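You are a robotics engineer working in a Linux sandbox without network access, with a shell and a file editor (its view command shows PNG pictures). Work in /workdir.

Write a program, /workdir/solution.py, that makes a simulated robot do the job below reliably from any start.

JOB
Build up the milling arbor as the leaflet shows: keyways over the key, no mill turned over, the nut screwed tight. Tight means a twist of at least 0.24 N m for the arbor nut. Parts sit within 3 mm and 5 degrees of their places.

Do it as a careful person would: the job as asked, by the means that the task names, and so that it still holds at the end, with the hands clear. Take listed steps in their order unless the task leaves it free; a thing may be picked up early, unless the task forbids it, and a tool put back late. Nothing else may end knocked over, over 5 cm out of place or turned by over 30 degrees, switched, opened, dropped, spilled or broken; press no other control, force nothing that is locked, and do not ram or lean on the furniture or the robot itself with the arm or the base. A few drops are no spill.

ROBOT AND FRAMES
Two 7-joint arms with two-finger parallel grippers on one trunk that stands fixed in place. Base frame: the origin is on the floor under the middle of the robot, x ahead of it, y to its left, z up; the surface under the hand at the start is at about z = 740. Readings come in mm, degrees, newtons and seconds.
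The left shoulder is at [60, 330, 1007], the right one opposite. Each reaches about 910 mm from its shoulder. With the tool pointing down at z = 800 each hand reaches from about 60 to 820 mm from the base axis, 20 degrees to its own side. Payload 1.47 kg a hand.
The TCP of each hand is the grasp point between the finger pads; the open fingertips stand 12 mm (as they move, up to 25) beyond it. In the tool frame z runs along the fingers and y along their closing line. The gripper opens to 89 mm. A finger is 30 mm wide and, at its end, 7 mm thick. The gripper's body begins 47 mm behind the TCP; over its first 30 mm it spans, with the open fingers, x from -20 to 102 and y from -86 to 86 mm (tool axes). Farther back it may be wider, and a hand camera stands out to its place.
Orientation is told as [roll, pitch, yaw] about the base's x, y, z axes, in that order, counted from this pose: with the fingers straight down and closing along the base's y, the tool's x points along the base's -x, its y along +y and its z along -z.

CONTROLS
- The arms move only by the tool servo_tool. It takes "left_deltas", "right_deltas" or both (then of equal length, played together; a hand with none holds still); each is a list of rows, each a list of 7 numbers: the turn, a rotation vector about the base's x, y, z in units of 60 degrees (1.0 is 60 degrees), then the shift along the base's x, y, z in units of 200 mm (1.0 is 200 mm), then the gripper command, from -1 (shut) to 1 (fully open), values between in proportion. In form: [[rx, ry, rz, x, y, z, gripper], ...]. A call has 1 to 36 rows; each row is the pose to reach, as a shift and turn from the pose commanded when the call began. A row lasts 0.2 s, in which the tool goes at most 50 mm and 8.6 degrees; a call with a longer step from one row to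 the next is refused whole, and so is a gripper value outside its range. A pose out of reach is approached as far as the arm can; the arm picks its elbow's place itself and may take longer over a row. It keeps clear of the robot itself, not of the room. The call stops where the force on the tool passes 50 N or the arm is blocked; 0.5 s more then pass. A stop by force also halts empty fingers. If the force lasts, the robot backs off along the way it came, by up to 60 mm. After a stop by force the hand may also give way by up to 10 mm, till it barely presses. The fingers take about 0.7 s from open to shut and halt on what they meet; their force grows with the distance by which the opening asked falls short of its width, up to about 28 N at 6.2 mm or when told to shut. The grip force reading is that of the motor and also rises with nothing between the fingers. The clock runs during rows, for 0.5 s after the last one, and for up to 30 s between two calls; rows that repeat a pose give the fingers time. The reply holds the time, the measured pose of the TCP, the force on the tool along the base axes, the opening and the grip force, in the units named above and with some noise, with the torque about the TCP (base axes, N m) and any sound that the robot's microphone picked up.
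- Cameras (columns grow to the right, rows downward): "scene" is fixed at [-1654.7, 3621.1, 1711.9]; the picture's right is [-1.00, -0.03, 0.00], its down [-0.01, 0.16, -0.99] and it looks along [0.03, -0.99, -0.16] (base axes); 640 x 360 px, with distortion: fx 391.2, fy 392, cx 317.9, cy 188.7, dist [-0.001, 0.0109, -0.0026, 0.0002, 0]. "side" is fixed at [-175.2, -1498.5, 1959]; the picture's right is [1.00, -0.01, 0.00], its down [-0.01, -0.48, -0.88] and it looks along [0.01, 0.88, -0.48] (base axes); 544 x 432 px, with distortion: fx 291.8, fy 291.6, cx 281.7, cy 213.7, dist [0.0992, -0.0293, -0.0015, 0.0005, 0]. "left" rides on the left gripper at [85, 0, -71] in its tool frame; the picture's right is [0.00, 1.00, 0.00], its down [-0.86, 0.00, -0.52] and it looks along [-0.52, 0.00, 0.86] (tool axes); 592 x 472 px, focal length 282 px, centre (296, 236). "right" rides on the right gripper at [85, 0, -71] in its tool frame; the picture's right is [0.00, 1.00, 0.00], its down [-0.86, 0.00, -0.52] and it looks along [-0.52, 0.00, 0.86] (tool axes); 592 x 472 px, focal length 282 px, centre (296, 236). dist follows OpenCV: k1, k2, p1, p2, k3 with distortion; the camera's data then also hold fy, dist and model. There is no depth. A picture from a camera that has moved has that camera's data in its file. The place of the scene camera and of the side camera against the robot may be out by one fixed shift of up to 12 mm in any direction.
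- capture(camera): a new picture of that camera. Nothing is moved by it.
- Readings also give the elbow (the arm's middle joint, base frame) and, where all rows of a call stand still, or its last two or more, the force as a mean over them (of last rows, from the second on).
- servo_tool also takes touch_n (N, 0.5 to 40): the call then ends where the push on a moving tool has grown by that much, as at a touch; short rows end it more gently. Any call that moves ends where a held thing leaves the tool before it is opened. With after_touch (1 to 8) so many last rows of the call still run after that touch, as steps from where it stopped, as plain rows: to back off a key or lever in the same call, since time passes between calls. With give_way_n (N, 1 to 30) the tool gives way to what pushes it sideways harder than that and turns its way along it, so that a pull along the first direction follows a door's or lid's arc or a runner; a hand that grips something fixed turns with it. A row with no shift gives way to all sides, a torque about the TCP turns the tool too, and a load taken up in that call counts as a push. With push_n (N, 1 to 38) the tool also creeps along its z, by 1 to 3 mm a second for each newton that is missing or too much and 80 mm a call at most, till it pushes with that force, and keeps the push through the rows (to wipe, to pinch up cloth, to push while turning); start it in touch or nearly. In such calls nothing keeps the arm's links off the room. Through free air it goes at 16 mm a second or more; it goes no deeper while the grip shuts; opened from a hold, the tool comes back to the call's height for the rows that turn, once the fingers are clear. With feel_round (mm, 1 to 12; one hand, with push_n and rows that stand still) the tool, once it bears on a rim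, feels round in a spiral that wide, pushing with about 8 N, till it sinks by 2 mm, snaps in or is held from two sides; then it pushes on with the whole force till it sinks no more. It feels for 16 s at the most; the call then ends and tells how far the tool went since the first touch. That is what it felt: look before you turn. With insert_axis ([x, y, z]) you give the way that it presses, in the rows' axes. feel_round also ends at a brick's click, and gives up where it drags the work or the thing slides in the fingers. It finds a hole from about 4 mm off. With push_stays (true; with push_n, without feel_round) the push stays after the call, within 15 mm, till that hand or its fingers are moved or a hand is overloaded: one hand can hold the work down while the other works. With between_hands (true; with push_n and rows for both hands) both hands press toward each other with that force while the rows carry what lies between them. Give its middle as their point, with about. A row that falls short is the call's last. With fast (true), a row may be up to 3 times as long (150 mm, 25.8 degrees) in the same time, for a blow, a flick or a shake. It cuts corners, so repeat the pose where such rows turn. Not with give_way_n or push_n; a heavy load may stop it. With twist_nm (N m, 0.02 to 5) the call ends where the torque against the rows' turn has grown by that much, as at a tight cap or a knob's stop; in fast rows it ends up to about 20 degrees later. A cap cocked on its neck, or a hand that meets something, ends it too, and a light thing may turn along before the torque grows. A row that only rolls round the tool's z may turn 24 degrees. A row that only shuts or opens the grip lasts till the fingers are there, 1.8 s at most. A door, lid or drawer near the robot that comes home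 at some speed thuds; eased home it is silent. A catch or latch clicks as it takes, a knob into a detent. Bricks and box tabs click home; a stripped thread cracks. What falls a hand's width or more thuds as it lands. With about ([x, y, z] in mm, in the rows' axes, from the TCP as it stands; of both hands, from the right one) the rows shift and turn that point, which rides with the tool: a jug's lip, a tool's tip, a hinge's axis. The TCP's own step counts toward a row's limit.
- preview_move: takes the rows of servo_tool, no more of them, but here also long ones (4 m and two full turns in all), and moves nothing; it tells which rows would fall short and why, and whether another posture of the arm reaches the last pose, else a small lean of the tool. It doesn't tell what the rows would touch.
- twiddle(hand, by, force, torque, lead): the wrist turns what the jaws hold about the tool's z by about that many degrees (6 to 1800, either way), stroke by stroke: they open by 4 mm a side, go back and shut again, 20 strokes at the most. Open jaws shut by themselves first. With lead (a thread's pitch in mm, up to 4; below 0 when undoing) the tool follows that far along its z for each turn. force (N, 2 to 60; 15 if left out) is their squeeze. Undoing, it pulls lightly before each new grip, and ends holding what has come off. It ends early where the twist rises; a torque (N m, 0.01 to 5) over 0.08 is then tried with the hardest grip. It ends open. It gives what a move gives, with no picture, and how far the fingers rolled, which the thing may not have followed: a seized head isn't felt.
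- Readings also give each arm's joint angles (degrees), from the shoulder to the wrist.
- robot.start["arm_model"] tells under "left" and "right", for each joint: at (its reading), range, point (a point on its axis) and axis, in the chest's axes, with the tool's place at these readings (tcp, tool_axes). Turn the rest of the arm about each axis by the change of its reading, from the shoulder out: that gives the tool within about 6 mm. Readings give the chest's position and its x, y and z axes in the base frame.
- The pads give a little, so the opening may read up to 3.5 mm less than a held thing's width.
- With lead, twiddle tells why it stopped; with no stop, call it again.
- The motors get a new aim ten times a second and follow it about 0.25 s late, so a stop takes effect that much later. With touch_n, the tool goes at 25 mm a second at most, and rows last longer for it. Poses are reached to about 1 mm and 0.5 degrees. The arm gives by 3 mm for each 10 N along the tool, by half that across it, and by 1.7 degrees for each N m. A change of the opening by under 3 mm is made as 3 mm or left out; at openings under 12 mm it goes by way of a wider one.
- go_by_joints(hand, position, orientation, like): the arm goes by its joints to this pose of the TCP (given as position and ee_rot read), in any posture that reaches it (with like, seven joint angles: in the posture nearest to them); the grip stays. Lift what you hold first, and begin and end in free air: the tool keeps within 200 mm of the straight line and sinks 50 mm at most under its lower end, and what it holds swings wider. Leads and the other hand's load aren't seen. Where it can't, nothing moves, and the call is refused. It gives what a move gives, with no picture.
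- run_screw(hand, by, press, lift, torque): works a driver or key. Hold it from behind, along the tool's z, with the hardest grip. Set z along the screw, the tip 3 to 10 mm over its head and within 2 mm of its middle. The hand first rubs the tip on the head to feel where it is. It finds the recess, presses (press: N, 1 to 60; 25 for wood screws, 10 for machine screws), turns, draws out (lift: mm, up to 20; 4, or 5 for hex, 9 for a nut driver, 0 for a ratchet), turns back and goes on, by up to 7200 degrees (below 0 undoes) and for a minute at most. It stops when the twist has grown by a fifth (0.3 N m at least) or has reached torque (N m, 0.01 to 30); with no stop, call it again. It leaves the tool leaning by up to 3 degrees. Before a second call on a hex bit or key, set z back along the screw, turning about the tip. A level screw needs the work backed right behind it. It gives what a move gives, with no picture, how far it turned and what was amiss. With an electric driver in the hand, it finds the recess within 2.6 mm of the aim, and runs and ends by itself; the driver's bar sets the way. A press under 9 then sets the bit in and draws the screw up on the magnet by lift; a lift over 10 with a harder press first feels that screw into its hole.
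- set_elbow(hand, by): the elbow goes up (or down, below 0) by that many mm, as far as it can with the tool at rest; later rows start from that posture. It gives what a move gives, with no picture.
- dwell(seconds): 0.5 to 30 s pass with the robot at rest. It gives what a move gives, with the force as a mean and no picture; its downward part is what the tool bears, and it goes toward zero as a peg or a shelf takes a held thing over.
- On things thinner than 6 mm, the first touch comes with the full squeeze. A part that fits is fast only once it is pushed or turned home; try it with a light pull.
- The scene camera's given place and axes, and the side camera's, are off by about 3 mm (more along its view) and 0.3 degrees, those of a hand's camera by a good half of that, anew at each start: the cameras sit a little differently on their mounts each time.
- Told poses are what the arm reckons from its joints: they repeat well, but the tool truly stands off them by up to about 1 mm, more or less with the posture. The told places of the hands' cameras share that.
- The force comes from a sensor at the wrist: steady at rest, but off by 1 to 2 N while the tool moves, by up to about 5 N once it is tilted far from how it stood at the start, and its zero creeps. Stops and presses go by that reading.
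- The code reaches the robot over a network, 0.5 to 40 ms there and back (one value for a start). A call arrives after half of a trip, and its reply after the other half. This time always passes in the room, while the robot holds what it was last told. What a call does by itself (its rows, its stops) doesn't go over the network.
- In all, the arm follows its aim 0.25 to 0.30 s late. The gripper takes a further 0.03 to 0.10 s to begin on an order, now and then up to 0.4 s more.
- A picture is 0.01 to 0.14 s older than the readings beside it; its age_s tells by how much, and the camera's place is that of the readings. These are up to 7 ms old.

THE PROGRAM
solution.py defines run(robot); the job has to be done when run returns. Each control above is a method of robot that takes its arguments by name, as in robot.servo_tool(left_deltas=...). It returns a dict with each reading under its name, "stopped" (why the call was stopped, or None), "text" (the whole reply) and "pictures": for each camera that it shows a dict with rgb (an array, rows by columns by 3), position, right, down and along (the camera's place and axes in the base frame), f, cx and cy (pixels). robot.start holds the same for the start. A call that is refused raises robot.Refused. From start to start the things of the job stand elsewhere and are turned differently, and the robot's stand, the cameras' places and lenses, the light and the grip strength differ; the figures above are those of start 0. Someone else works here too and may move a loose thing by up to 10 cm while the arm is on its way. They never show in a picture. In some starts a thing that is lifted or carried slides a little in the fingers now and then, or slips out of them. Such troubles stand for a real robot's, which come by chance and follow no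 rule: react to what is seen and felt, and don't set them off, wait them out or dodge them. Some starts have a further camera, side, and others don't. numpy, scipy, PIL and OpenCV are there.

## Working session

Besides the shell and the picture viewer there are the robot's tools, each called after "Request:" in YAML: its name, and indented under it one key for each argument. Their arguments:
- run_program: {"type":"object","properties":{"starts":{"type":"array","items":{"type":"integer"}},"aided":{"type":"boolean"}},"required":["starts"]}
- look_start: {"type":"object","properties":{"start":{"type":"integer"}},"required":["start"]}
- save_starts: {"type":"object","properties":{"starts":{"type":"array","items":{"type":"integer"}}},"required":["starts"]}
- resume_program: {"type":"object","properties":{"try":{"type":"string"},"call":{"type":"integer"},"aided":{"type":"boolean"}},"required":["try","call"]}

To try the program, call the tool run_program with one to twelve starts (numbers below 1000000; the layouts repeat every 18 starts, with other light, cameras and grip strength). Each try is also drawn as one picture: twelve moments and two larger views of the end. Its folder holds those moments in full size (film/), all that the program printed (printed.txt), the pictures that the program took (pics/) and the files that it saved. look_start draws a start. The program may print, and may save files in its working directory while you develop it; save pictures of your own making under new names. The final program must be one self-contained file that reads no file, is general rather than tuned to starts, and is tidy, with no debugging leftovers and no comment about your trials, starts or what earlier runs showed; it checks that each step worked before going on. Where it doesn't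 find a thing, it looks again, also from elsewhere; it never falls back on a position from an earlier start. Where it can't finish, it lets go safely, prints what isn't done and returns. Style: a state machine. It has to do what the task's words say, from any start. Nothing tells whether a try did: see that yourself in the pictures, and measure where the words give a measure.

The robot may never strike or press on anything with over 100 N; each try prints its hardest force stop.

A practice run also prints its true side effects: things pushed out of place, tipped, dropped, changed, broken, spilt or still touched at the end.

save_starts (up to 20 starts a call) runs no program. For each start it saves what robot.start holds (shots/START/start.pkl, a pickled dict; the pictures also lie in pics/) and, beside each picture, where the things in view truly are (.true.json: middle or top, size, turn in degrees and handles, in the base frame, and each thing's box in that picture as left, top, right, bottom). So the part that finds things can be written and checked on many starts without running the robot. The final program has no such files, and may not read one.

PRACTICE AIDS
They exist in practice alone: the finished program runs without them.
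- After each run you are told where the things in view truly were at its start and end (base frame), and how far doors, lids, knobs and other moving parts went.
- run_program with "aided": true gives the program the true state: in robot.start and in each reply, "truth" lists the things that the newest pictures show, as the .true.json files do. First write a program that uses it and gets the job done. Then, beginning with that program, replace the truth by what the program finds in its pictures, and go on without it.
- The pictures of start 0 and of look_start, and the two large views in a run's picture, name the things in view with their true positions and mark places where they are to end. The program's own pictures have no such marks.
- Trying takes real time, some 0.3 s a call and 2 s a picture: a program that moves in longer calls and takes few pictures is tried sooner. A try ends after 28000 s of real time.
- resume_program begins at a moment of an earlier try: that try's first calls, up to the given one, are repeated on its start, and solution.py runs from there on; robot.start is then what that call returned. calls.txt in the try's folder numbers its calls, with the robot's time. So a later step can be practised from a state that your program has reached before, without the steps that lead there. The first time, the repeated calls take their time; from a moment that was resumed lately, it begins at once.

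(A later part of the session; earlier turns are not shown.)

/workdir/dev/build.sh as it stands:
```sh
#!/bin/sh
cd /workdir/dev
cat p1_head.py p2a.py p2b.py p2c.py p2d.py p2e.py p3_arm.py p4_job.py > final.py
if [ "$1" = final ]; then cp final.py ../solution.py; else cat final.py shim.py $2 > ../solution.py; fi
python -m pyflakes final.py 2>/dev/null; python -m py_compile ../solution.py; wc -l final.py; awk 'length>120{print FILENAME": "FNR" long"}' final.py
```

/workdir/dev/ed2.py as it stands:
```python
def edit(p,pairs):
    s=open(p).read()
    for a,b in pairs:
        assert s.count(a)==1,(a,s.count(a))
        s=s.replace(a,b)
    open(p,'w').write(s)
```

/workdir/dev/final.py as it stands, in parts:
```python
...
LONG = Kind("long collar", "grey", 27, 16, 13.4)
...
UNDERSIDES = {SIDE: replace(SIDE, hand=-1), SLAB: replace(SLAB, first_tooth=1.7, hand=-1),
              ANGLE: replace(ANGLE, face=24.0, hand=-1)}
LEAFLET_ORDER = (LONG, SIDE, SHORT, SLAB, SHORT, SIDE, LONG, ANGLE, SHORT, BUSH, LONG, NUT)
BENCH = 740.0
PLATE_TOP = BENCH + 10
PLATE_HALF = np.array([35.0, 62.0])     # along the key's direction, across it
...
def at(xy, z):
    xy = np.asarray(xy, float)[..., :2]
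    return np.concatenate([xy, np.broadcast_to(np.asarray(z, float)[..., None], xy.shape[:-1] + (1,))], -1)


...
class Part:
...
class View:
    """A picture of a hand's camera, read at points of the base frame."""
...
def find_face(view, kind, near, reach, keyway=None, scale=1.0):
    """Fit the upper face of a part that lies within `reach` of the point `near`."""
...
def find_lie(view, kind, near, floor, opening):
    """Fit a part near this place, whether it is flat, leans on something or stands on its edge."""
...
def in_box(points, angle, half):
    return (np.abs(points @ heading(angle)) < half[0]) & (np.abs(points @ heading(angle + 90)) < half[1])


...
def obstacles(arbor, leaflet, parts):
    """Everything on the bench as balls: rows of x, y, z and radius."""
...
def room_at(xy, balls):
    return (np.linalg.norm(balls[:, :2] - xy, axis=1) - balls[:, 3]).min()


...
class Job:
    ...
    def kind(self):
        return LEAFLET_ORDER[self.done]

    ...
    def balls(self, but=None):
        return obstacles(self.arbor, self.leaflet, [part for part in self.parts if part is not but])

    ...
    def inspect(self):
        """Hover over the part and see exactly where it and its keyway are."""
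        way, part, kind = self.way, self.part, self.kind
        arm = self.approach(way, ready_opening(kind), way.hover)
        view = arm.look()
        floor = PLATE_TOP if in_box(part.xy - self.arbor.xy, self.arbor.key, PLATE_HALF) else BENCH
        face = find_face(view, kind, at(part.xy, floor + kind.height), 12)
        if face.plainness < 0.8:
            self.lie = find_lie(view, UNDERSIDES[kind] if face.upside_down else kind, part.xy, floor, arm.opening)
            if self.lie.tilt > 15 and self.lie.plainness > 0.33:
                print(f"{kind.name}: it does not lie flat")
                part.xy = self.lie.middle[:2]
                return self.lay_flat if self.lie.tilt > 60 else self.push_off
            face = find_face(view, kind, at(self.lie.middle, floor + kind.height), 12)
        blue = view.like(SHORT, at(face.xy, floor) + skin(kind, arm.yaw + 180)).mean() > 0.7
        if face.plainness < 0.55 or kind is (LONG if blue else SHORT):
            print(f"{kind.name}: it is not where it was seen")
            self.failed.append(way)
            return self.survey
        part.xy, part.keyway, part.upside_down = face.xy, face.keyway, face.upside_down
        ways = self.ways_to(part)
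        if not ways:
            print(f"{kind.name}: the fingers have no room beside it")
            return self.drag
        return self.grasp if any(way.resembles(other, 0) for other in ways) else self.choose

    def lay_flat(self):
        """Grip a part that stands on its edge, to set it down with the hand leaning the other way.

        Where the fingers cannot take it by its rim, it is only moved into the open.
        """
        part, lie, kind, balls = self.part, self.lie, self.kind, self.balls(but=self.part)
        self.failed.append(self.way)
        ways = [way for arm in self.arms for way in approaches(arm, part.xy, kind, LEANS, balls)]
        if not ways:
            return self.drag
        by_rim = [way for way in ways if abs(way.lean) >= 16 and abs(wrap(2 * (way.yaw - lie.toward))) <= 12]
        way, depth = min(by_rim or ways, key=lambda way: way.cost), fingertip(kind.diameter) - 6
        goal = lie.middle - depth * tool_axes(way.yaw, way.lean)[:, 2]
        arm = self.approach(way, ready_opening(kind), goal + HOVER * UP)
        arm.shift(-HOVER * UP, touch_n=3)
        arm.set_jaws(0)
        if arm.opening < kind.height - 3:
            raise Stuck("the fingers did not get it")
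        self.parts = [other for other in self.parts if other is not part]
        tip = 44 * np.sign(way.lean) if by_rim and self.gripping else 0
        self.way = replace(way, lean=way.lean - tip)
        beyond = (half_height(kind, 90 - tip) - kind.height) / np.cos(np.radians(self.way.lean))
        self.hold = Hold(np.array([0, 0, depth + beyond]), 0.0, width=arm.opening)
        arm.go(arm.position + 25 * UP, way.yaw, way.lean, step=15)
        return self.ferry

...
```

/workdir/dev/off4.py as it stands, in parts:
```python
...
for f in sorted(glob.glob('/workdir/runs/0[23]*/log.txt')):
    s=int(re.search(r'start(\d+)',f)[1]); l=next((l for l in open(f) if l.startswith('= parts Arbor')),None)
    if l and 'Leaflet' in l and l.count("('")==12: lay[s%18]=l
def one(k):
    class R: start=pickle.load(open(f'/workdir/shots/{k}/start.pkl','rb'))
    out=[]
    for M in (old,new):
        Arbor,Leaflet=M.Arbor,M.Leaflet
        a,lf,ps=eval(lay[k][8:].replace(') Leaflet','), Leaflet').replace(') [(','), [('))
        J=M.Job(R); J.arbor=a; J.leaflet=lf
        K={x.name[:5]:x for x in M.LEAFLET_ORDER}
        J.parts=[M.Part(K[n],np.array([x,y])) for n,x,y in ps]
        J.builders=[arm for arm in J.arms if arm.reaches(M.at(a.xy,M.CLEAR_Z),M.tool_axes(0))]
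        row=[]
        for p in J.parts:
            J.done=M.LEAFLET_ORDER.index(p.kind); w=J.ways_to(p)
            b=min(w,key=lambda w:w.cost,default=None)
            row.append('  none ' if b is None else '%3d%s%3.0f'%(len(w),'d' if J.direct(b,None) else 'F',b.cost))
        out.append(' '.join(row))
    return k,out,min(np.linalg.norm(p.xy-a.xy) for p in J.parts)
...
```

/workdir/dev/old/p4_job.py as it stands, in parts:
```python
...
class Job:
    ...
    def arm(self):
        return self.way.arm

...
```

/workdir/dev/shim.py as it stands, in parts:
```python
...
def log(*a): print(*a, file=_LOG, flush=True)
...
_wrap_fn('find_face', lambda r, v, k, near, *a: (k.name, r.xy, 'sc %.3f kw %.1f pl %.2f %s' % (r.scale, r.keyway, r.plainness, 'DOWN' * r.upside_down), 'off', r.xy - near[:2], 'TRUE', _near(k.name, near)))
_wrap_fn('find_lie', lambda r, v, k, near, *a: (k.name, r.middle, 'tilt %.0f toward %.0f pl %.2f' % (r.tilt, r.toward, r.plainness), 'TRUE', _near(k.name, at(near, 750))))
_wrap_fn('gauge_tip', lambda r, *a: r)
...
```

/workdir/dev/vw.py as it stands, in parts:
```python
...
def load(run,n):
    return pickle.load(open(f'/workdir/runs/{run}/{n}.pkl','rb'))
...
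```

```bash
cd /workdir/dev; python - <<'E'
import re,glob,numpy as np,collections
R=collections.defaultdict(list)
for f in sorted(glob.glob('/workdir/runs/0[2-5]*/log.txt')):
    for l in open(f):
        m=re.match(r"= find_lie inspect (\w+ \w+) \[(.*?)\] tilt (\d+) toward (\S+) pl (\S+) TRUE \(\[(.*?)\].*'tilt', (\d+)",l)
        if not m: continue
        p=np.array(m[2].split(),float)
        if len(p)<3: continue
        t=np.array(m[6].split(','),float); d=np.linalg.norm((p-t)[:2]); tt=int(m[7])
        R[m[1],'false' if d>25 else 'flat' if tt in(0,180) else 'tilted'].append((float(m[5]),int(m[3]),tt,f.split('/')[-2][:3]))
for k in sorted(R):
    v=sorted(R[k]); print(k,len(v),v[:7],'...',v[-1])
E
grep -n "def find_parts" -A48 final.py; grep -n "class Tint" -A45 final.py
```

```text
('angle mill', 'flat') 10 [(0.6, 1, 0, '034'), (0.6, 2, 0, '031'), (0.6, 3, 0, '031'), (0.62, 2, 0, '034'), (0.63, 2, 0, '034'), (0.63, 7, 0, '030'), (0.63, 7, 0, '034')] ... (0.68, 3, 0, '034')
('angle mill', 'tilted') 18 [(0.54, 88, 41, '031'), (0.58, 11, 17, '031'), (0.6, 22, 12, '031'), (0.61, 21, 18, '031'), (0.61, 25, 24, '030'), (0.61, 28, 25, '030'), (0.62, 0, 12, '031')] ... (0.71, 32, 30, '030')
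('arbor nut', 'false') 13 [(0.29, 89, 0, '031'), (0.3, 26, 0, '031'), (0.31, 26, 0, '031'), (0.31, 86, 0, '031'), (0.32, 26, 0, '031'), (0.32, 26, 0, '031'), (0.32, 85, 0, '031')] ... (0.36, 88, 0, '031')
('arbor nut', 'flat') 3 [(0.64, 2, 0, '034'), (0.65, 1, 0, '034'), (0.65, 2, 0, '034')] ... (0.65, 2, 0, '034')
('arbor nut', 'tilted') 6 [(0.61, 89, 90, '031'), (0.63, 90, 90, '031'), (0.65, 39, 40, '031'), (0.71, 27, 23, '031'), (0.72, 28, 30, '031'), (0.75, 6, 5, '031')] ... (0.75, 6, 5, '031')
('long collar', 'false') 16 [(0.27, 30, 90, '050'), (0.28, 89, 90, '050'), (0.28, 89, 90, '050'), (0.29, 84, 90, '050'), (0.29, 85, 90, '050'), (0.29, 85, 90, '050'), (0.29, 87, 90, '050')] ... (0.74, 22, 0, '031')
('long collar', 'flat') 25 [(0.68, 35, 0, '049'), (0.69, 5, 0, '049'), (0.69, 29, 0, '049'), (0.7, 27, 0, '049'), (0.7, 27, 0, '049'), (0.74, 33, 0, '049'), (0.75, 0, 0, '034')] ... (0.94, 1, 180, '031')
('long collar', 'tilted') 11 [(0.7, 87, 90, '031'), (0.71, 18, 18, '031'), (0.74, 87, 90, '048'), (0.77, 88, 90, '031'), (0.78, 89, 90, '053'), (0.79, 89, 90, '053'), (0.8, 23, 22, '031')] ... (0.91, 89, 90, '031')
('running bush', 'flat') 1 [(0.72, 1, 0, '034')] ... (0.72, 1, 0, '034')
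('running bush', 'tilted') 16 [(0.61, 85, 90, '030'), (0.64, 87, 90, '031'), (0.65, 29, 14, '030'), (0.67, 89, 90, '030'), (0.69, 90, 90, '030'), (0.71, 90, 90, '030'), (0.82, 89, 90, '031')] ... (0.88, 90, 90, '030')
('short collar', 'false') 1 [(0.23, 82, 0, '034')] ... (0.23, 82, 0, '034')
('short collar', 'flat') 32 [(0.67, 0, 0, '034'), (0.67, 1, 0, '034'), (0.68, 0, 0, '034'), (0.68, 0, 0, '034'), (0.68, 0, 0, '034'), (0.68, 0, 180, '031'), (0.69, 0, 0, '031')] ... (0.79, 2, 0, '030')
('short collar', 'tilted') 3 [(0.72, 90, 90, '031'), (0.75, 27, 27, '030'), (0.97, 44, 41, '031')] ... (0.97, 44, 41, '031')
('side mill', 'false') 1 [(0.15, 89, 0, '030')] ... (0.15, 89, 0, '030')
('side mill', 'flat') 5 [(0.58, 0, 0, '034'), (0.58, 1, 0, '034'), (0.58, 2, 0, '034'), (0.59, 1, 0, '034'), (0.6, 0, 180, '031')] ... (0.6, 0, 180, '031')
('side mill', 'tilted') 14 [(0.55, 90, 90, '031'), (0.58, 90, 90, '031'), (0.6, 28, 17, '031'), (0.61, 29, 28, '030'), (0.64, 33, 28, '030'), (0.65, 26, 23, '030'), (0.67, 27, 28, '031')] ... (0.72, 26, 25, '031')
('slab mill', 'flat') 3 [(0.46, 2, 0, '031'), (0.47, 0, 180, '031'), (0.52, 3, 180, '031')] ... (0.52, 3, 180, '031')
('slab mill', 'tilted') 9 [(0.35, 0, 90, '031'), (0.38, 87, 90, '031'), (0.42, 89, 90, '031'), (0.5, 28, 16, '030'), (0.55, 29, 29, '030'), (0.57, 19, 16, '030'), (0.59, 28, 19, '030')] ... (0.62, 32, 28, '031')
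461:def find_parts(charts, arbor, leaflet, stack_top, wanted):
462-    """The parts of the wanted kinds that lie on the bench."""
463-    scores = likeness(charts, arbor, leaflet, stack_top, set(wanted))
464-    best, spots = np.max(list(scores.values()), 0), []
465-    while best.max() > 0.25 and len(spots) < 2 * len(wanted):
466-        cell = np.unravel_index(best.argmax(), best.shape)
467-        distance = np.linalg.norm(GRID - GRID[cell], axis=-1)
468-        spots.append(distance < 7)
469-        best[distance < 11 + max(scores, key=lambda kind: scores[kind][cell]).diameter / 2] = 0
470-    fits = np.array([[scores[kind][spot].max() for spot in spots] for kind in wanted])
471-    parts = []
472-    for row, column in zip(*optimize.linear_sum_assignment(np.where(fits > 0.25, fits, 0), maximize=True)):
473-        if fits[row, column] > 0.25:
474-            kind, spot = wanted[row], spots[column]
475-            parts.append(Part(kind, GRID[spot][scores[kind][spot].argmax()]))
476-    return parts
477-
478-
479-# ---------------------------------------------------------------- the arbor from near
480-
481-def plate_outline():
482-    corners = PLATE_HALF * np.array([[1, 1], [-1, 1], [-1, -1], [1, -1], [1, 1]])
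483-    return joined(*(line(0.9 * a + 0.1 * b, 0.1 * a + 0.9 * b, 6) for a, b in zip(corners, corners[1:])))
484-
485-
486-def square_up(view, arbor):
487-    """The arbor's place and turn from the edges of its plate."""
488-    outline = plate_outline()
489-
490-    def seen(v):
491-        points, normals = turned(outline, v[2])
492-        return view.edge(at(v[:2], PLATE_TOP) + points, normals).mean()
493-
494-    starts = [[*(arbor.xy + offset), arbor.key + turn]
495-              for offset in square_grid(9, 1.5).reshape(-1, 2) for turn in (-2, 0, 2)]
496-    fit = climb(seen, max(starts, key=seen), [0.7, 0.7, 0.7])
497-    return Arbor(fit[:2], fit[2])
498-
499-
500-def tip_outline(view, xy):
501-    """The flat of the arbor's tip and, seen from aside, the flanks of thread and shaft."""
502-    points, normals = circle(5.8, 12)
503-    outlines = [(points + TIP * UP, normals)]
504-    toward = view.origin[:2] - xy
505-    if np.linalg.norm(toward) > 50:
506-        for radius, low, high, pieces in ((6.9, SHOULDER + 5, TIP - 1.5, 2), (7.95, KEY_TOP + 6, SHOULDER - 2, 4)):
507-            heights = np.linspace(low, high, 3 * pieces).reshape(-1, 3, 1) * UP
508-            for side in (-90, 90):
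509-                normal = at(heading(bearing(toward) + side), 0)
119:class Tint:
120-    """How much lighter, redder and yellower than the bench's wood things are, as logarithms."""
121-
122-    def __init__(self, values):
123-        self.light, self.red, self.yellow = np.moveaxis(values, -1, 0)
124-        self.grey = (self.yellow < -0.1) & (self.yellow > -0.42)
125-
126-    def coloured_like(self, kind):
127-        if kind.colour == "blue":
128-            return self.yellow < -0.38
129-        if kind.colour == "bronze":
130-            return (self.red > 0.12) & (self.red > 0.35 * self.yellow)
131-        if kind.colour == "gold":
132-            glare = (self.light > 0.5) & (self.red < 0.1)
133-            return (self.yellow > 0.2) & (self.red < 0.3 * self.yellow) | glare
134-        if kind.colour == "bright":
135-            return self.grey & (self.light > -0.5)
136-        black = (self.light < -1) & (self.yellow < 0.05)
137-        return self.grey & (self.light < (-0.05 if kind.colour == "grey" else -0.15)) | black
138-
139-
140-class View:
141-    """A picture of a hand's camera, read at points of the base frame."""
142-
143-    def __init__(self, picture, shift=0.0):
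144-        self.origin = np.array(picture["position"], float) + shift
145-        self.axes = np.array([picture["right"], picture["down"], picture["along"]], float)
146-        self.focal = picture["f"]
147-        self.middle = np.array([picture["cx"], picture["cy"]]) - 0.5
148-        self.tone = cv2.GaussianBlur(np.log(np.asarray(picture["rgb"], np.float32) + 8), (0, 0), 0.6)
149-        tints = self.tone[:CLEAR_ROWS:4, ::4].reshape(-1, 3) @ TO_TINT
150-        self.wood = np.median(tints[tints[:, 2] > np.percentile(tints[:, 2], 85) - 0.16], 0)
151-
152-    def pixels(self, points):
153-        local = (points - self.origin) @ self.axes.T
154-        return self.middle + self.focal * local[..., :2] / np.maximum(local[..., 2:], 1)
155-
156-    def colours(self, points):
157-        """The logarithms of red, green and blue at these points."""
158-        pixels = self.pixels(points).astype(np.float32)
159-        flat = pixels.reshape(-1, 2)
160-        sheet = np.resize(flat, (len(flat) // 1000 + 1, 1000, 2))
161-        colours = cv2.remap(self.tone, sheet, None, cv2.INTER_LINEAR, borderMode=cv2.BORDER_REPLICATE)
162-        return colours.reshape(-1, 3)[:len(flat)].reshape(pixels.shape[:-1] + (3,))
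163-
164-    def like(self, kind, points):
```

```bash
cd /workdir/runs/054_start1052; python - <<'E'
import cv2, numpy as np, json, glob
L=[]
for f in sorted(glob.glob('pics/*.png')):
    j=json.load(open(f[:-4]+'.json')); p=np.array(j['position']); a=np.array(j['along'])
    if 860<p[2]<930:
        t=p+a*(748-p[2])/a[2]; L.append((f[5:-4],t[:2].round().astype(int).tolist()))
    elif p[2]>1120 and (not L or L[-1]!='S'): L.append('S')
print(L)
E
```

```text
['S', ('064_left', [661, -51]), 'S', ('100_right', [663, -52]), ('129_right', [729, -95]), ('158_left', [616, 201]), ('202_left', [602, 210]), ('230_left', [703, 148]), ('257_right', [632, -251]), ('261_right', [629, -247]), ('289_left', [692, 253]), ('294_left', [708, 206]), 'S', ('314_left', [548, -59]), 'S', ('339_right', [552, -59]), ('363_right', [488, 116]), ('388_left', [530, 302]), ('417_left', [577, -125]), ('445_left', [726, 162]), ('472_left', [577, 388])]
```

```bash
cd /workdir/dev; python - <<'E'
import json,cv2,numpy as np
from final import *
np.set_printoptions(precision=1,suppress=True)
D='/workdir/runs/054_start1052/pics/'; ims=[]
for k,xy in (('064_left',(653,-46)),('100_right',(653,-46)),('314_left',(553,-49)),('339_right',(553,-49)),('289_left',(684,240)),('294_left',(700,195))):
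    j=json.load(open(D+k+'.json')); j={a:(np.array(b) if isinstance(b,list) else b) for a,b in j.items()}; im=cv2.imread(D+k+'.png'); j['rgb']=im[...,::-1].copy()
    v=View(j,np.zeros(3)); xy=np.array(xy,float); kind=LONG
    f=find_face(v,kind,at(xy,BENCH+kind.height),12)
    l=find_lie(v,kind,xy,BENCH,41)
    print(k,j['position'],j['along'],'face %.2f sc %.3f'%(f.plainness,f.scale),f.xy,'lie',l.middle,'tilt %.0f toward %.0f pl %.2f'%(l.tilt,l.toward,l.plainness))
    c=cv2.resize(im[120:360,176:416],None,fx=1.6,fy=1.6); cv2.putText(c,k,(10,30),0,.8,(0,255,255),2); ims.append(c)
cv2.imwrite('v_1052.png',np.vstack([np.hstack(ims[0::2]),np.hstack(ims[1::2])]))
E
```

```text
064_left [ 709.1 -108.7  872.9] [-0.3  0.4 -0.9] face 0.78 sc 0.943 [656.4 -46.3] lie [658.8 -48.9 753.3] tilt 27 toward 307 pl 0.75
100_right [ 711.5 -109.7  871.9] [-0.3  0.4 -0.9] face 0.86 sc 0.985 [655.  -46.3] lie [654.9 -46.1 748. ] tilt 0 toward 3 pl 0.86
314_left [ 522.7 -129.8  872.3] [ 0.2  0.5 -0.9] face 0.76 sc 0.927 [553.6 -50.7] lie [551.8 -54.3 753.4] tilt 28 toward 247 pl 0.70
339_right [ 538.6 -132.7  872. ] [ 0.1  0.5 -0.9] face 0.82 sc 1.002 [553.6 -50.9] lie [553.8 -50.6 748.3] tilt 1 toward 7 pl 0.80
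289_left [739.7 310.5 872.3] [-0.3 -0.4 -0.9] face 0.34 sc 0.961 [688.3 227.8] lie [682.9 220.6 753.9] tilt 87 toward 318 pl 0.20
294_left [637.6 179.6 872.4] [ 0.5  0.2 -0.9] face 0.29 sc 0.993 [712.5 187.1] lie [722.5 162.6 755.5] tilt 50 toward 8 pl 0.41
```

View /workdir/dev/v_1052.png

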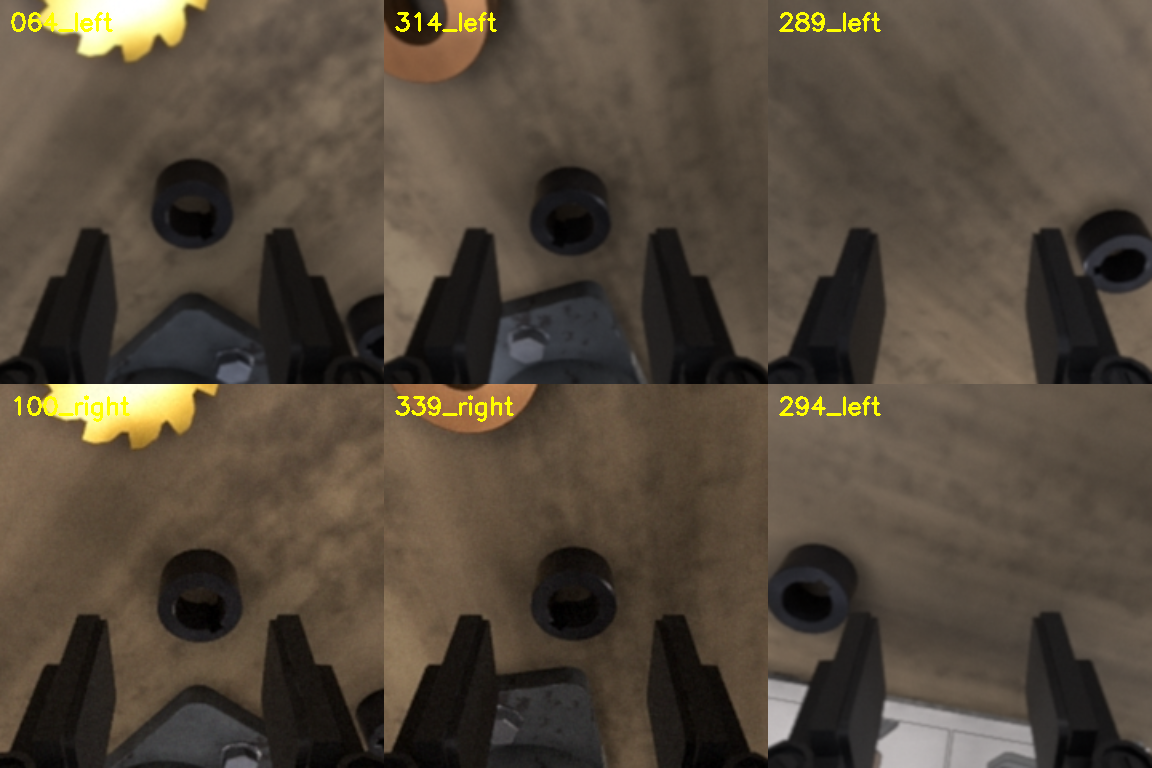

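```bash
cd /workdir/dev; cp final.py old/final_054.py; python - <<'E'
from ed2 import edit
edit('p4_job.py',[
('''            self.lie = find_lie(view, UNDERSIDES[kind] if face.upside_down else kind, part.xy, floor, arm.opening)
            if self.lie.tilt > 15 and self.lie.plainness > 0.33:
''','''            self.lie = find_lie(view, UNDERSIDES[kind] if face.upside_down else kind, part.xy, floor, arm.opening)
            if floor == PLATE_TOP and self.lie.plainness < 0.48:    # the plate's own edges fit nearly this well
                return self.miss
            propped = room_at(self.lie.middle[:2], self.balls(but=part)) < kind.diameter / 2 + 3
            if self.lie.tilt > (15 if propped else 60) and self.lie.plainness > 0.33:
'''),
('''            print(f"{kind.name}: it is not where it was seen")
            self.failed.append(way)
            return self.survey
''','''            return self.miss
'''),
('''    def lay_flat(self):
''','''    def miss(self):
        """Look anew for a part that is not there, and come from another side next time."""
        print(f"{self.kind.name}: it is not where it was seen")
        self.failed.append(self.way)
        return self.survey

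    def lay_flat(self):
'''),
])
E
./build.sh final; python - <<'E'
import re,glob,numpy as np,sys
sys.path.insert(0,'/workdir/dev')
from final import *
from numpy import array
K={x.name[:5]:x for x in LEAFLET_ORDER}; out={True:[],False:[]}
for f in sorted(glob.glob('/workdir/runs/0[2-5]*/log.txt')):
    last=None
    for l in open(f):
        if l.startswith('= parts Arbor') and 'Leaflet' in l: last=eval(l[8:].replace(') Leaflet','), Leaflet').replace(') [','), ['))
        m=re.match(r"= find_lie inspect (\w+ \w+) \[(.*?)\] tilt (\d+) toward (\S+) pl (\S+) TRUE \(\[(.*?)\].*'tilt', (\d+)",l)
        if not m or not last: continue
        p=np.array(m[2].split(),float); t=np.array(m[6].split(','),float); tt=int(m[7]); k=K[m[1][:5]]
        if len(p)<3 or np.linalg.norm((p-t)[:2])>25: continue
        a,lf,ps=last
        if in_box(p[:2]-a.xy,a.key,PLATE_HALF): print('on plate',k.name,m[5],tt,end='; ')
        if not 15<int(m[3])<=60: continue
        ps=[Part(K[n],np.array([x,y])) for n,x,y in ps]; ps=[q for q in ps if not(q.kind is k and np.linalg.norm(q.xy-p[:2])<30)]
        r=room_at(p[:2],obstacles(a,lf,ps))-k.diameter/2
        out[tt not in (0,180)].append((round(float(r)),k.name[:5],tt))
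print(); print('real leans',sorted(out[True])); print('false leans',sorted(out[False]))
E
```

```text
1536 final.py
on plate running bush 0.87 14; on plate running bush 0.84 14; on plate running bush 0.87 14; on plate running bush 0.65 14; on plate long collar 0.71 18; on plate long collar 0.83 0; on plate angle mill 0.54 41; on plate arbor nut 0.75 5; 
real leans [(-26, 'side ', 28), (-26, 'side ', 29), (-25, 'side ', 28), (-25, 'side ', 28), (-24, 'side ', 28), (-24, 'side ', 28), (-24, 'side ', 28), (-23, 'runni', 14), (-22, 'angle', 30), (-21, 'side ', 23), (-21, 'side ', 25), (-20, 'side ', 23), (-20, 'side ', 25), (-19, 'angle', 25), (-18, 'angle', 24), (-16, 'long ', 18), (-16, 'side ', 17), (-16, 'slab ', 29), (-15, 'angle', 18), (-15, 'angle', 25), (-13, 'slab ', 28), (-12, 'slab ', 19), (-11, 'runni', 25), (-10, 'arbor', 40), (-10, 'short', 41), (-8, 'arbor', 30), (-6, 'slab ', 16), (-5, 'slab ', 16), (-4, 'arbor', 23), (-4, 'long ', 28), (-4, 'short', 27), (-2, 'angle', 12), (-2, 'long ', 24), (-1, 'angle', 12), (-1, 'slab ', 14), (1, 'long ', 22)]
false leans [(19, 'long ', 0), (22, 'long ', 0), (44, 'long ', 0), (46, 'long ', 0), (50, 'long ', 0), (63, 'long ', 180)]
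```

```bash
cd /workdir/dev; python - <<'E'
from ed2 import edit
edit('p4_job.py',[('self.balls(but=part)) < kind.diameter / 2 + 3','self.balls(but=part)) < kind.diameter / 2 + 8')])
E
./build.sh final; md5sum ../solution.py
```

```text
1536 final.py
ec5ad87033debee5fa3b111938906ba0  ../solution.py
```

Request:
run_program:
  starts: [1060,1061,1062,1063,1064,1065,1066,1067,1068,1069,1070,1071]

```text
start 1060: the program ran to its end; ended at 1031 s after 469 calls; force stops 0; side effects: none; picture: runs/058_start1060/film.png
truly, at the start (base frame, mm): long collar middle [669.0, 93.0, 748.0], turned -130.0 degrees; side mill middle [459.0, 74.0, 745.0], turned 93.0 degrees; short collar middle [752.0, 246.0, 744.0], turned -46.0 degrees; slab mill middle [569.0, 23.0, 750.0], turned 88.0 degrees; short collar middle [615.0, 419.0, 744.0], turned -96.0 degrees; side mill middle [653.0, -132.0, 745.0], turned 7.0 degrees; long collar middle [675.0, 176.0, 748.0], turned -85.0 degrees; angle mill middle [749.0, 132.0, 745.0], turned -60.0 degrees; short collar middle [457.0, 251.0, 744.0], turned 47.0 degrees; running bush middle [684.0, -240.0, 751.0], turned 31.0 degrees; long collar middle [638.0, 306.0, 748.0], turned -149.0 degrees; arbor nut middle [460.0, 376.0, 747.0], turned 23.0 degrees
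truly, at the end (base frame, mm): side mill middle [590.0, 150.0, 807.0], turned -92.0 degrees; short collar middle [590.0, 150.0, 891.0], turned -90.0 degrees; slab mill middle [590.0, 150.0, 831.0], turned -93.0 degrees; side mill middle [590.0, 150.0, 855.0], turned -92.0 degrees; long collar middle [590.0, 150.0, 926.0], turned -92.0 degrees; angle mill middle [590.0, 150.0, 881.0], turned -93.0 degrees; running bush middle [590.0, 150.0, 907.0], turned -91.0 degrees; arbor nut middle [590.0, 150.0, 941.0], turned 110.0 degrees; cover nut middle [570.0, -530.0, 747.0], turned 90.0 degrees; wear plate middle [560.0, -660.0, 759.0], turned -90.0 degrees; cover nut middle [640.0, -530.0, 747.0], turned 90.0 degrees; plate rest middle [560.0, -660.0, 748.0], turned -90.0 degrees
angle mill: the left hand lost its load
The arbor is built up and its nut is tightened with 0.25 N m.

start 1061: the program ran to its end; ended at 1046 s after 456 calls; force stops 0; side effects: none; picture: runs/058_start1061/film.png
truly, at the start (base frame, mm): long collar middle [537.0, 103.0, 748.0], turned 119.0 degrees; side mill middle [644.0, 37.0, 745.0], turned -159.0 degrees; short collar middle [790.0, -47.0, 744.0], turned 155.0 degrees; slab mill middle [520.0, -126.0, 750.0], turned 125.0 degrees; short collar middle [704.0, -38.0, 744.0], turned -31.0 degrees; side mill middle [761.0, -262.0, 745.0], turned -134.0 degrees; long collar middle [596.0, 301.0, 748.0], turned -117.0 degrees; angle mill middle [499.0, -357.0, 745.0], turned 92.0 degrees; short collar middle [516.0, -14.0, 744.0], turned 18.0 degrees; running bush middle [593.0, -227.0, 751.0], turned -3.0 degrees; long collar middle [666.0, 111.0, 748.0], turned -150.0 degrees; arbor nut middle [485.0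, 121.0, 747.0], turned 89.0 degrees
truly, at the end (base frame, mm): side mill middle [640.0, -100.0, 807.0], turned -89.0 degrees; slab mill middle [640.0, -100.0, 831.0], turned -90.0 degrees; long collar middle [640.0, -100.0, 926.0], turned -89.0 degrees; arbor nut middle [640.0, -100.0, 941.0], turned 55.0 degrees
short collar: it is not where it was seen
The arbor is built up and its nut is tightened with 0.30 N m.

start 1062: the program ran to its end; ended at 1062 s after 456 calls; force stops 0; side effects: none; picture: runs/058_start1062/film.png
truly, at the start (base frame, mm): long collar middle [701.0, 177.0, 748.0], turned 25.0 degrees; side mill middle [718.0, -254.0, 745.0], turned -160.0 degrees; short collar middle [436.0, 153.0, 744.0], turned 65.0 degrees; slab mill middle [446.0, -62.0, 750.0], turned 153.0 degrees; short collar middle [498.0, 34.0, 744.0], turned -45.0 degrees; side mill middle [731.0, -168.0, 745.0], turned 152.0 degrees; long collar middle [507.0, 94.0, 748.0], turned -115.0 degrees; angle mill middle [652.0, -143.0, 745.0], turned -175.0 degrees; short collar middle [723.0, 7.0, 744.0], turned -46.0 degrees; running bush middle [645.0, -421.0, 751.0], turned -14.0 degrees; long collar middle [771.0, 322.0, 748.0], turned -4.0 degrees; arbor nut middle [602.0, 192.0, 747.0], turned -124.0 degrees
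truly, at the end (base frame, mm): side mill middle [590.0, 0.0, 807.0], turned -89.0 degrees; slab mill middle [590.0, 0.0, 831.0], turned -90.0 degrees; side mill middle [590.0, 0.0, 855.0], turned -91.0 degrees; angle mill middle [590.0, 0.0, 881.0], turned -92.0 degrees; short collar middle [590.0, 0.0, 891.0], turned -90.0 degrees; running bush middle [590.0, 0.0, 907.0], turned -92.0 degrees; long collar middle [590.0, 0.0, 926.0], turned -91.0 degrees; arbor nut middle [590.0, 0.0, 941.0], turned -45.0 degrees
side mill: it is not where it was seen
The arbor is built up and its nut is tightened with 0.30 N m.

start 1063: the program ran to its end; ended at 1021 s after 468 calls; force stops 0; side effects: none; picture: runs/058_start1063/film.png
truly, at the start (base frame, mm): long collar middle [416.0, 366.0, 748.0], turned -177.0 degrees; side mill middle [661.0, 299.0, 745.0], turned 5.0 degrees; short collar middle [673.0, 151.0, 744.0], turned 144.0 degrees; slab mill middle [554.0, -4.0, 750.0], turned 71.0 degrees; short collar middle [745.0, 490.0, 744.0], turned -146.0 degrees; side mill middle [723.0, 64.0, 745.0], turned -137.0 degrees; long collar middle [734.0, 369.0, 748.0], turned 96.0 degrees; angle mill middle [462.0, 209.0, 745.0], turned 37.0 degrees; short collar middle [555.0, 270.0, 744.0], turned 25.0 degrees; running bush middle [647.0, 48.0, 751.0], turned 76.0 degrees; long collar middle [642.0, 446.0, 748.0], turned 102.0 degrees; arbor nut middle [470.0, 485.0, 747.0], turned -131.0 degrees
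truly, at the end (base frame, mm): side mill middle [590.0, 150.0, 807.0], turned -90.0 degrees; short collar middle [590.0, 150.0, 891.0], turned -90.0 degrees; slab mill middle [590.0, 150.0, 831.0], turned -90.0 degrees; side mill middle [590.0, 150.0, 855.0], turned -92.0 degrees; long collar middle [590.0, 150.0, 926.0], turned -92.0 degrees; angle mill middle [590.0, 150.0, 881.0], turned -92.0 degrees; running bush middle [590.0, 150.0, 907.0], turned -89.0 degrees; arbor nut middle [590.0, 150.0, 941.0], turned -56.0 degrees; cover nut middle [570.0, -530.0, 747.0], turned 90.0 degrees; wear plate middle [560.0, -660.0, 759.0], turned -90.0 degrees; cover nut middle [640.0, -530.0, 747.0], turned 90.0 degrees; plate rest middle [560.0, -660.0, 748.0], turned -90.0 degrees
long collar: the left hand lost its load
long collar: the left hand lost its load
arbor nut: the left hand lost its load
The arbor is built up and its nut is tightened with 0.25 N m.

start 1064: the program ran to its end; ended at 952 s after 546 calls; force stops 0; side effects: none; picture: runs/058_start1064/film.png
truly, at the start (base frame, mm): long collar middle [707.0, 312.0, 748.0], turned 37.0 degrees; side mill middle [714.0, -60.0, 745.0], turned 100.0 degrees; short collar middle [482.0, 69.0, 744.0], turned -128.0 degrees; slab mill middle [449.0, -3.0, 750.0], turned 52.0 degrees; short collar middle [386.0, 48.0, 744.0], turned 143.0 degrees; side mill middle [694.0, -401.0, 745.0], turned -85.0 degrees; long collar middle [714.0, 126.0, 748.0], turned 0.0 degrees; angle mill middle [516.0, -120.0, 745.0], turned -150.0 degrees; short collar middle [780.0, 256.0, 744.0], turned -17.0 degrees; running bush middle [545.0, -411.0, 751.0], turned -23.0 degrees; long collar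 middle [489.0, 352.0, 748.0], turned 96.0 degrees; arbor nut middle [622.0, 186.0, 747.0], turned -147.0 degrees
truly, at the end (base frame, mm): side mill middle [590.0, 0.0, 855.0], turned -90.0 degrees; slab mill middle [590.0, 0.0, 831.0], turned -91.0 degrees; side mill middle [590.0, 0.0, 807.0], turned -90.0 degrees; long collar middle [714.0, 126.0, 748.0], turned 0.0 degrees; angle mill middle [590.0, 0.0, 881.0], turned -91.0 degrees; short collar middle [470.0, -1.0, 744.0], turned -56.0 degrees; running bush middle [545.0, -411.0, 751.0], turned -23.0 degrees; arbor nut middle [622.0, 186.0, 747.0], turned -147.0 degrees
short collar: it has shifted in the fingers
short collar: it has shifted in the fingers
short collar: it has shifted in the fingers
short collar: it has shifted in the fingers
short collar: it has shifted in the fingers
short collar: it has shifted in the fingers
short collar: it has shifted in the fingers
short collar: it has shifted in the fingers
short collar: it has shifted in the fingers
short collar: it has shifted in the fingers
short collar: it has shifted in the fingers
short collar: it has shifted in the fingers
short collar: it has shifted in the fingers
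Not done: short collar, running bush, long collar, arbor nut

start 1065: the program ran to its end; ended at 912 s after 386 calls; force stops 0; side effects: none; picture: runs/058_start1065/film.png
truly, at the start (base frame, mm): long collar middle [455.0, -117.0, 748.0], turned 117.0 degrees; side mill middle [768.0, -408.0, 745.0], turned 84.0 degrees; short collar middle [738.0, 166.0, 744.0], turned -20.0 degrees; slab mill middle [591.0, -330.0, 750.0], turned 48.0 degrees; short collar middle [544.0, 223.0, 744.0], turned -20.0 degrees; side mill middle [431.0, -366.0, 745.0], turned 50.0 degrees; long collar middle [544.0, 292.0, 748.0], turned 110.0 degrees; angle mill middle [487.0, -238.0, 745.0], turned 92.0 degrees; short collar middle [708.0, -60.0, 744.0], turned 151.0 degrees; running bush middle [611.0, -227.0, 751.0], turned 160.0 degrees; long collar middle [452.0, 91.0, 748.0], turned -94.0 degrees; arbor nut middle [671.0, 303.0, 747.0], turned -65.0 degrees
truly, at the end (base frame, mm): side mill middle [590.0, -50.0, 855.0], turned -91.0 degrees; short collar middle [590.0, -50.0, 891.0], turned -90.0 degrees; slab mill middle [590.0, -50.0, 831.0], turned -92.0 degrees; side mill middle [590.0, -50.0, 807.0], turned -92.0 degrees; long collar middle [590.0, -50.0, 926.0], turned -91.0 degrees; angle mill middle [590.0, -50.0, 881.0], turned -92.0 degrees; running bush middle [590.0, -50.0, 907.0], turned -91.0 degrees; arbor nut middle [590.0, -50.0, 941.0], turned 10.0 degrees
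The arbor is built up and its nut is tightened with 0.30 N m.

start 1066: the program ran to its end; ended at 963 s after 411 calls; force stops 0; side effects: none; picture: runs/058_start1066/film.png
truly, at the start (base frame, mm): long collar middle [739.0, -255.0, 748.0], turned 141.0 degrees; side mill middle [506.0, -374.0, 745.0], turned -138.0 degrees; short collar middle [634.0, -98.0, 744.0], turned 133.0 degrees; slab mill middle [675.0, -277.0, 750.0], turned 165.0 degrees; short collar middle [745.0, -159.0, 744.0], turned -116.0 degrees; side mill middle [577.0, -544.0, 745.0], turned -42.0 degrees; long collar middle [620.0, 165.0, 748.0], turned 99.0 degrees; angle mill middle [758.0, -470.0, 745.0], turned 168.0 degrees; short collar middle [511.0, 113.0, 744.0], turned 174.0 degrees; running bush middle [689.0, -347.0, 751.0], turned 55.0 degrees; long collar middle [455.0, 77.0, 748.0], turned -24.0 degrees; arbor nut middle [662.0, 44.0, 747.0], turned 27.0 degrees
truly, at the end (base frame, mm): side mill middle [590.0, -250.0, 807.0], turned -93.0 degrees; slab mill middle [590.0, -250.0, 831.0], turned -90.0 degrees; side mill middle [590.0, -250.0, 855.0], turned -92.0 degrees; long collar middle [590.0, -250.0, 926.0], turned -90.0 degrees; angle mill middle [590.0, -250.0, 881.0], turned -91.0 degrees; running bush middle [590.0, -250.0, 907.0], turned -89.0 degrees; arbor nut middle [590.0, -250.0, 941.0], turned 144.0 degrees
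short collar: it is not where it was seen
The arbor is built up and its nut is tightened with 0.30 N m.

start 1067: the program ran to its end; ended at 959 s after 418 calls; force stops 0; side effects: none; picture: runs/058_start1067/film.png
truly, at the start (base frame, mm): long collar middle [495.0, 417.0, 748.0], turned 16.0 degrees; side mill middle [519.0, 14.0, 745.0], turned 9.0 degrees; short collar middle [520.0, 135.0, 744.0], turned 82.0 degrees; slab mill middle [494.0, -213.0, 750.0], turned 81.0 degrees; short collar middle [757.0, 94.0, 744.0], turned -113.0 degrees; side mill middle [734.0, -82.0, 745.0], turned -151.0 degrees; long collar middle [703.0, 237.0, 748.0], turned -35.0 degrees; angle mill middle [489.0, -102.0, 745.0], turned -136.0 degrees; short collar middle [731.0, 163.0, 744.0], turned -49.0 degrees; running bush middle [656.0, -203.0, 751.0], turned 102.0 degrees; long collar middle [509.0, 206.0, 748.0], turned -30.0 degrees; arbor nut middle [707.0, 307.0, 747.0], turned -2.0 degrees
truly, at the end (base frame, mm): long collar middle [640.0, 0.0, 926.0], turned -92.0 degrees; side mill middle [640.0, 0.0, 807.0], turned -88.0 degrees; short collar middle [640.0, 0.0, 816.0], turned -91.0 degrees; slab mill middle [640.0, 0.0, 831.0], turned -91.0 degrees; short collar middle [640.0, 0.0, 891.0], turned -91.0 degrees; side mill middle [640.0, 0.0, 855.0], turned -91.0 degrees; angle mill middle [640.0, 0.0, 881.0], turned -92.0 degrees; running bush middle [640.0, 0.0, 907.0], turned -91.0 degrees; long collar middle [640.0, 0.0, 794.0], turned -88.0 degrees; arbor nut middle [640.0, 0.0, 941.0], turned 85.0 degrees
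long collar: it is not where it was seen
The arbor is built up and its nut is tightened with 0.25 N m.

start 1068: the program ran to its end; ended at 952 s after 394 calls; force stops 0; side effects: none; picture: runs/058_start1068/film.png
truly, at the start (base frame, mm): long collar middle [687.0, 107.0, 748.0], turned 86.0 degrees; side mill middle [680.0, -123.0, 745.0], turned 87.0 degrees; short collar middle [701.0, 258.0, 744.0], turned -55.0 degrees; slab mill middle [570.0, -132.0, 750.0], turned 100.0 degrees; short collar middle [657.0, 315.0, 744.0], turned -100.0 degrees; side mill middle [604.0, -1.0, 745.0], turned -5.0 degrees; long collar middle [594.0, 425.0, 748.0], turned 89.0 degrees; angle mill middle [566.0, 254.0, 745.0], turned 115.0 degrees; short collar middle [492.0, 492.0, 744.0], turned -123.0 degrees; running bush middle [379.0, -94.0, 751.0], turned 133.0 degrees; long collar middle [429.0, 275.0, 748.0], turned 139.0 degrees; arbor nut middle [437.0, 547.0, 747.0], turned 155.0 degrees
truly, at the end (base frame, mm): long collar middle [590.0, 150.0, 926.0], turned -90.0 degrees; side mill middle [590.0, 150.0, 855.0], turned -89.0 degrees; short collar middle [590.0, 150.0, 891.0], turned -90.0 degrees; slab mill middle [590.0, 150.0, 831.0], turned -92.0 degrees; side mill middle [590.0, 150.0, 807.0], turned -90.0 degrees; angle mill middle [590.0, 150.0, 881.0], turned -91.0 degrees; running bush middle [590.0, 150.0, 907.0], turned -89.0 degrees; arbor nut middle [590.0, 150.0, 941.0], turned -102.0 degrees; cover nut middle [570.0, -530.0, 747.0], turned 90.0 degrees; wear plate middle [560.0, -660.0, 759.0], turned -90.0 degrees; cover nut middle [640.0, -530.0, 747.0], turned 90.0 degrees; plate rest middle [560.0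, -660.0, 748.0], turned -90.0 degrees
side mill: it is not where it was seen
The arbor is built up and its nut is tightened with 0.30 N m.

start 1069: the program ran to its end; ended at 1175 s after 544 calls; force stops 0; side effects: none; picture: runs/058_start1069/film.png
truly, at the start (base frame, mm): long collar middle [719.0, 228.0, 748.0], turned -154.0 degrees; side mill middle [769.0, 55.0, 745.0], turned 87.0 degrees; short collar middle [788.0, 439.0, 744.0], turned -121.0 degrees; slab mill middle [619.0, -218.0, 750.0], turned 153.0 degrees; short collar middle [567.0, 288.0, 744.0], turned 4.0 degrees; side mill middle [603.0, -23.0, 745.0], turned 108.0 degrees; long collar middle [600.0, 342.0, 748.0], turned 169.0 degrees; angle mill middle [501.0, -76.0, 745.0], turned 86.0 degrees; short collar middle [637.0, 259.0, 744.0], turned -1.0 degrees; running bush middle [759.0, -91.0, 751.0], turned 145.0 degrees; long collar middle [694.0, 298.0, 748.0], turned -138.0 degrees; arbor nut middle [679.0, 431.0, 747.0], turned -154.0 degrees
truly, at the end (base frame, mm): side mill middle [640.0, 100.0, 855.0], turned -91.0 degrees; short collar middle [640.0, 100.0, 891.0], turned -89.0 degrees; slab mill middle [640.0, 100.0, 831.0], turned -90.0 degrees; side mill middle [640.0, 100.0, 807.0], turned -89.0 degrees; angle mill middle [640.0, 100.0, 881.0], turned -91.0 degrees; running bush middle [640.0, 100.0, 907.0], turned -88.0 degrees; long collar middle [640.0, 100.0, 926.0], turned -90.0 degrees; arbor nut middle [640.0, 100.0, 941.0], turned -60.0 degrees; cover nut middle [620.0, -580.0, 747.0], turned 90.0 degrees
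slab mill: the right hand lost its load
short collar: it is not where it was seen
long collar: the left hand lost its load
long collar: the left hand lost its load
long collar: it does not lie flat
long collar: it does not lie flat
The arbor is built up and its nut is tightened with 0.30 N m.

start 1070: the program ran to its end; ended at 1005 s after 419 calls; force stops 0; side effects: none; picture: runs/058_start1070/film.png
truly, at the start (base frame, mm): long collar middle [553.0, -49.0, 748.0], turned 132.0 degrees; side mill middle [617.0, -255.0, 745.0], turned 57.0 degrees; short collar middle [605.0, 199.0, 744.0], turned 38.0 degrees; slab mill middle [729.0, 30.0, 750.0], turned -88.0 degrees; short collar middle [520.0, 298.0, 744.0], turned 67.0 degrees; side mill middle [716.0, -91.0, 745.0], turned 101.0 degrees; long collar middle [653.0, -46.0, 748.0], turned -105.0 degrees; angle mill middle [500.0, 109.0, 745.0], turned -35.0 degrees; short collar middle [695.0, 153.0, 744.0], turned -137.0 degrees; running bush middle [564.0, -125.0, 751.0], turned -15.0 degrees; long collar middle [684.0, 240.0, 748.0], turned -116.0 degrees; arbor nut middle [565.0, 384.0, 747.0], turned 64.0 degrees
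truly, at the end (base frame, mm): long collar middle [590.0, 50.0, 926.0], turned -89.0 degrees; side mill middle [590.0, 50.0, 855.0], turned -90.0 degrees; slab mill middle [590.0, 50.0, 831.0], turned -90.0 degrees; short collar middle [590.0, 50.0, 891.0], turned -88.0 degrees; side mill middle [590.0, 50.0, 807.0], turned -91.0 degrees; angle mill middle [590.0, 50.0, 881.0], turned -90.0 degrees; running bush middle [590.0, 50.0, 907.0], turned -88.0 degrees; arbor nut middle [590.0, 50.0, 941.0], turned 160.0 degrees; cover nut middle [570.0, -630.0, 747.0], turned 90.0 degrees
The arbor is built up and its nut is tightened with 0.30 N m.

start 1071: the program ran to its end; ended at 884 s after 371 calls; force stops 0; side effects: none; picture: runs/058_start1071/film.png
truly, at the start (base frame, mm): long collar middle [605.0, 176.0, 748.0], turned 138.0 degrees; side mill middle [457.0, -97.0, 745.0], turned -141.0 degrees; short collar middle [638.0, 394.0, 744.0], turned -154.0 degrees; slab mill middle [747.0, -144.0, 750.0], turned -96.0 degrees; short collar middle [505.0, 115.0, 744.0], turned 60.0 degrees; side mill middle [436.0, 65.0, 745.0], turned 114.0 degrees; long collar middle [465.0, 385.0, 748.0], turned 163.0 degrees; angle mill middle [610.0, -90.0, 745.0], turned -88.0 degrees; short collar middle [664.0, 217.0, 744.0], turned 57.0 degrees; running bush middle [520.0, -297.0, 751.0], turned 85.0 degrees; long collar middle [676.0, 100.0, 748.0], turned -147.0 degrees; arbor nut middle [594.0, 288.0, 747.0], turned -39.0 degrees
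truly, at the end (base frame, mm): side mill middle [590.0, 50.0, 855.0], turned -90.0 degrees; slab mill middle [590.0, 50.0, 831.0], turned -91.0 degrees; side mill middle [590.0, 50.0, 807.0], turned -89.0 degrees; angle mill middle [590.0, 50.0, 881.0], turned -91.0 degrees; running bush middle [590.0, 50.0, 907.0], turned -87.0 degrees; long collar middle [590.0, 50.0, 926.0], turned -88.0 degrees; arbor nut middle [590.0, 50.0, 941.0], turned 45.0 degrees; cover nut middle [570.0, -630.0, 747.0], turned 90.0 degrees
The arbor is built up and its nut is tightened with 0.30 N m.
```

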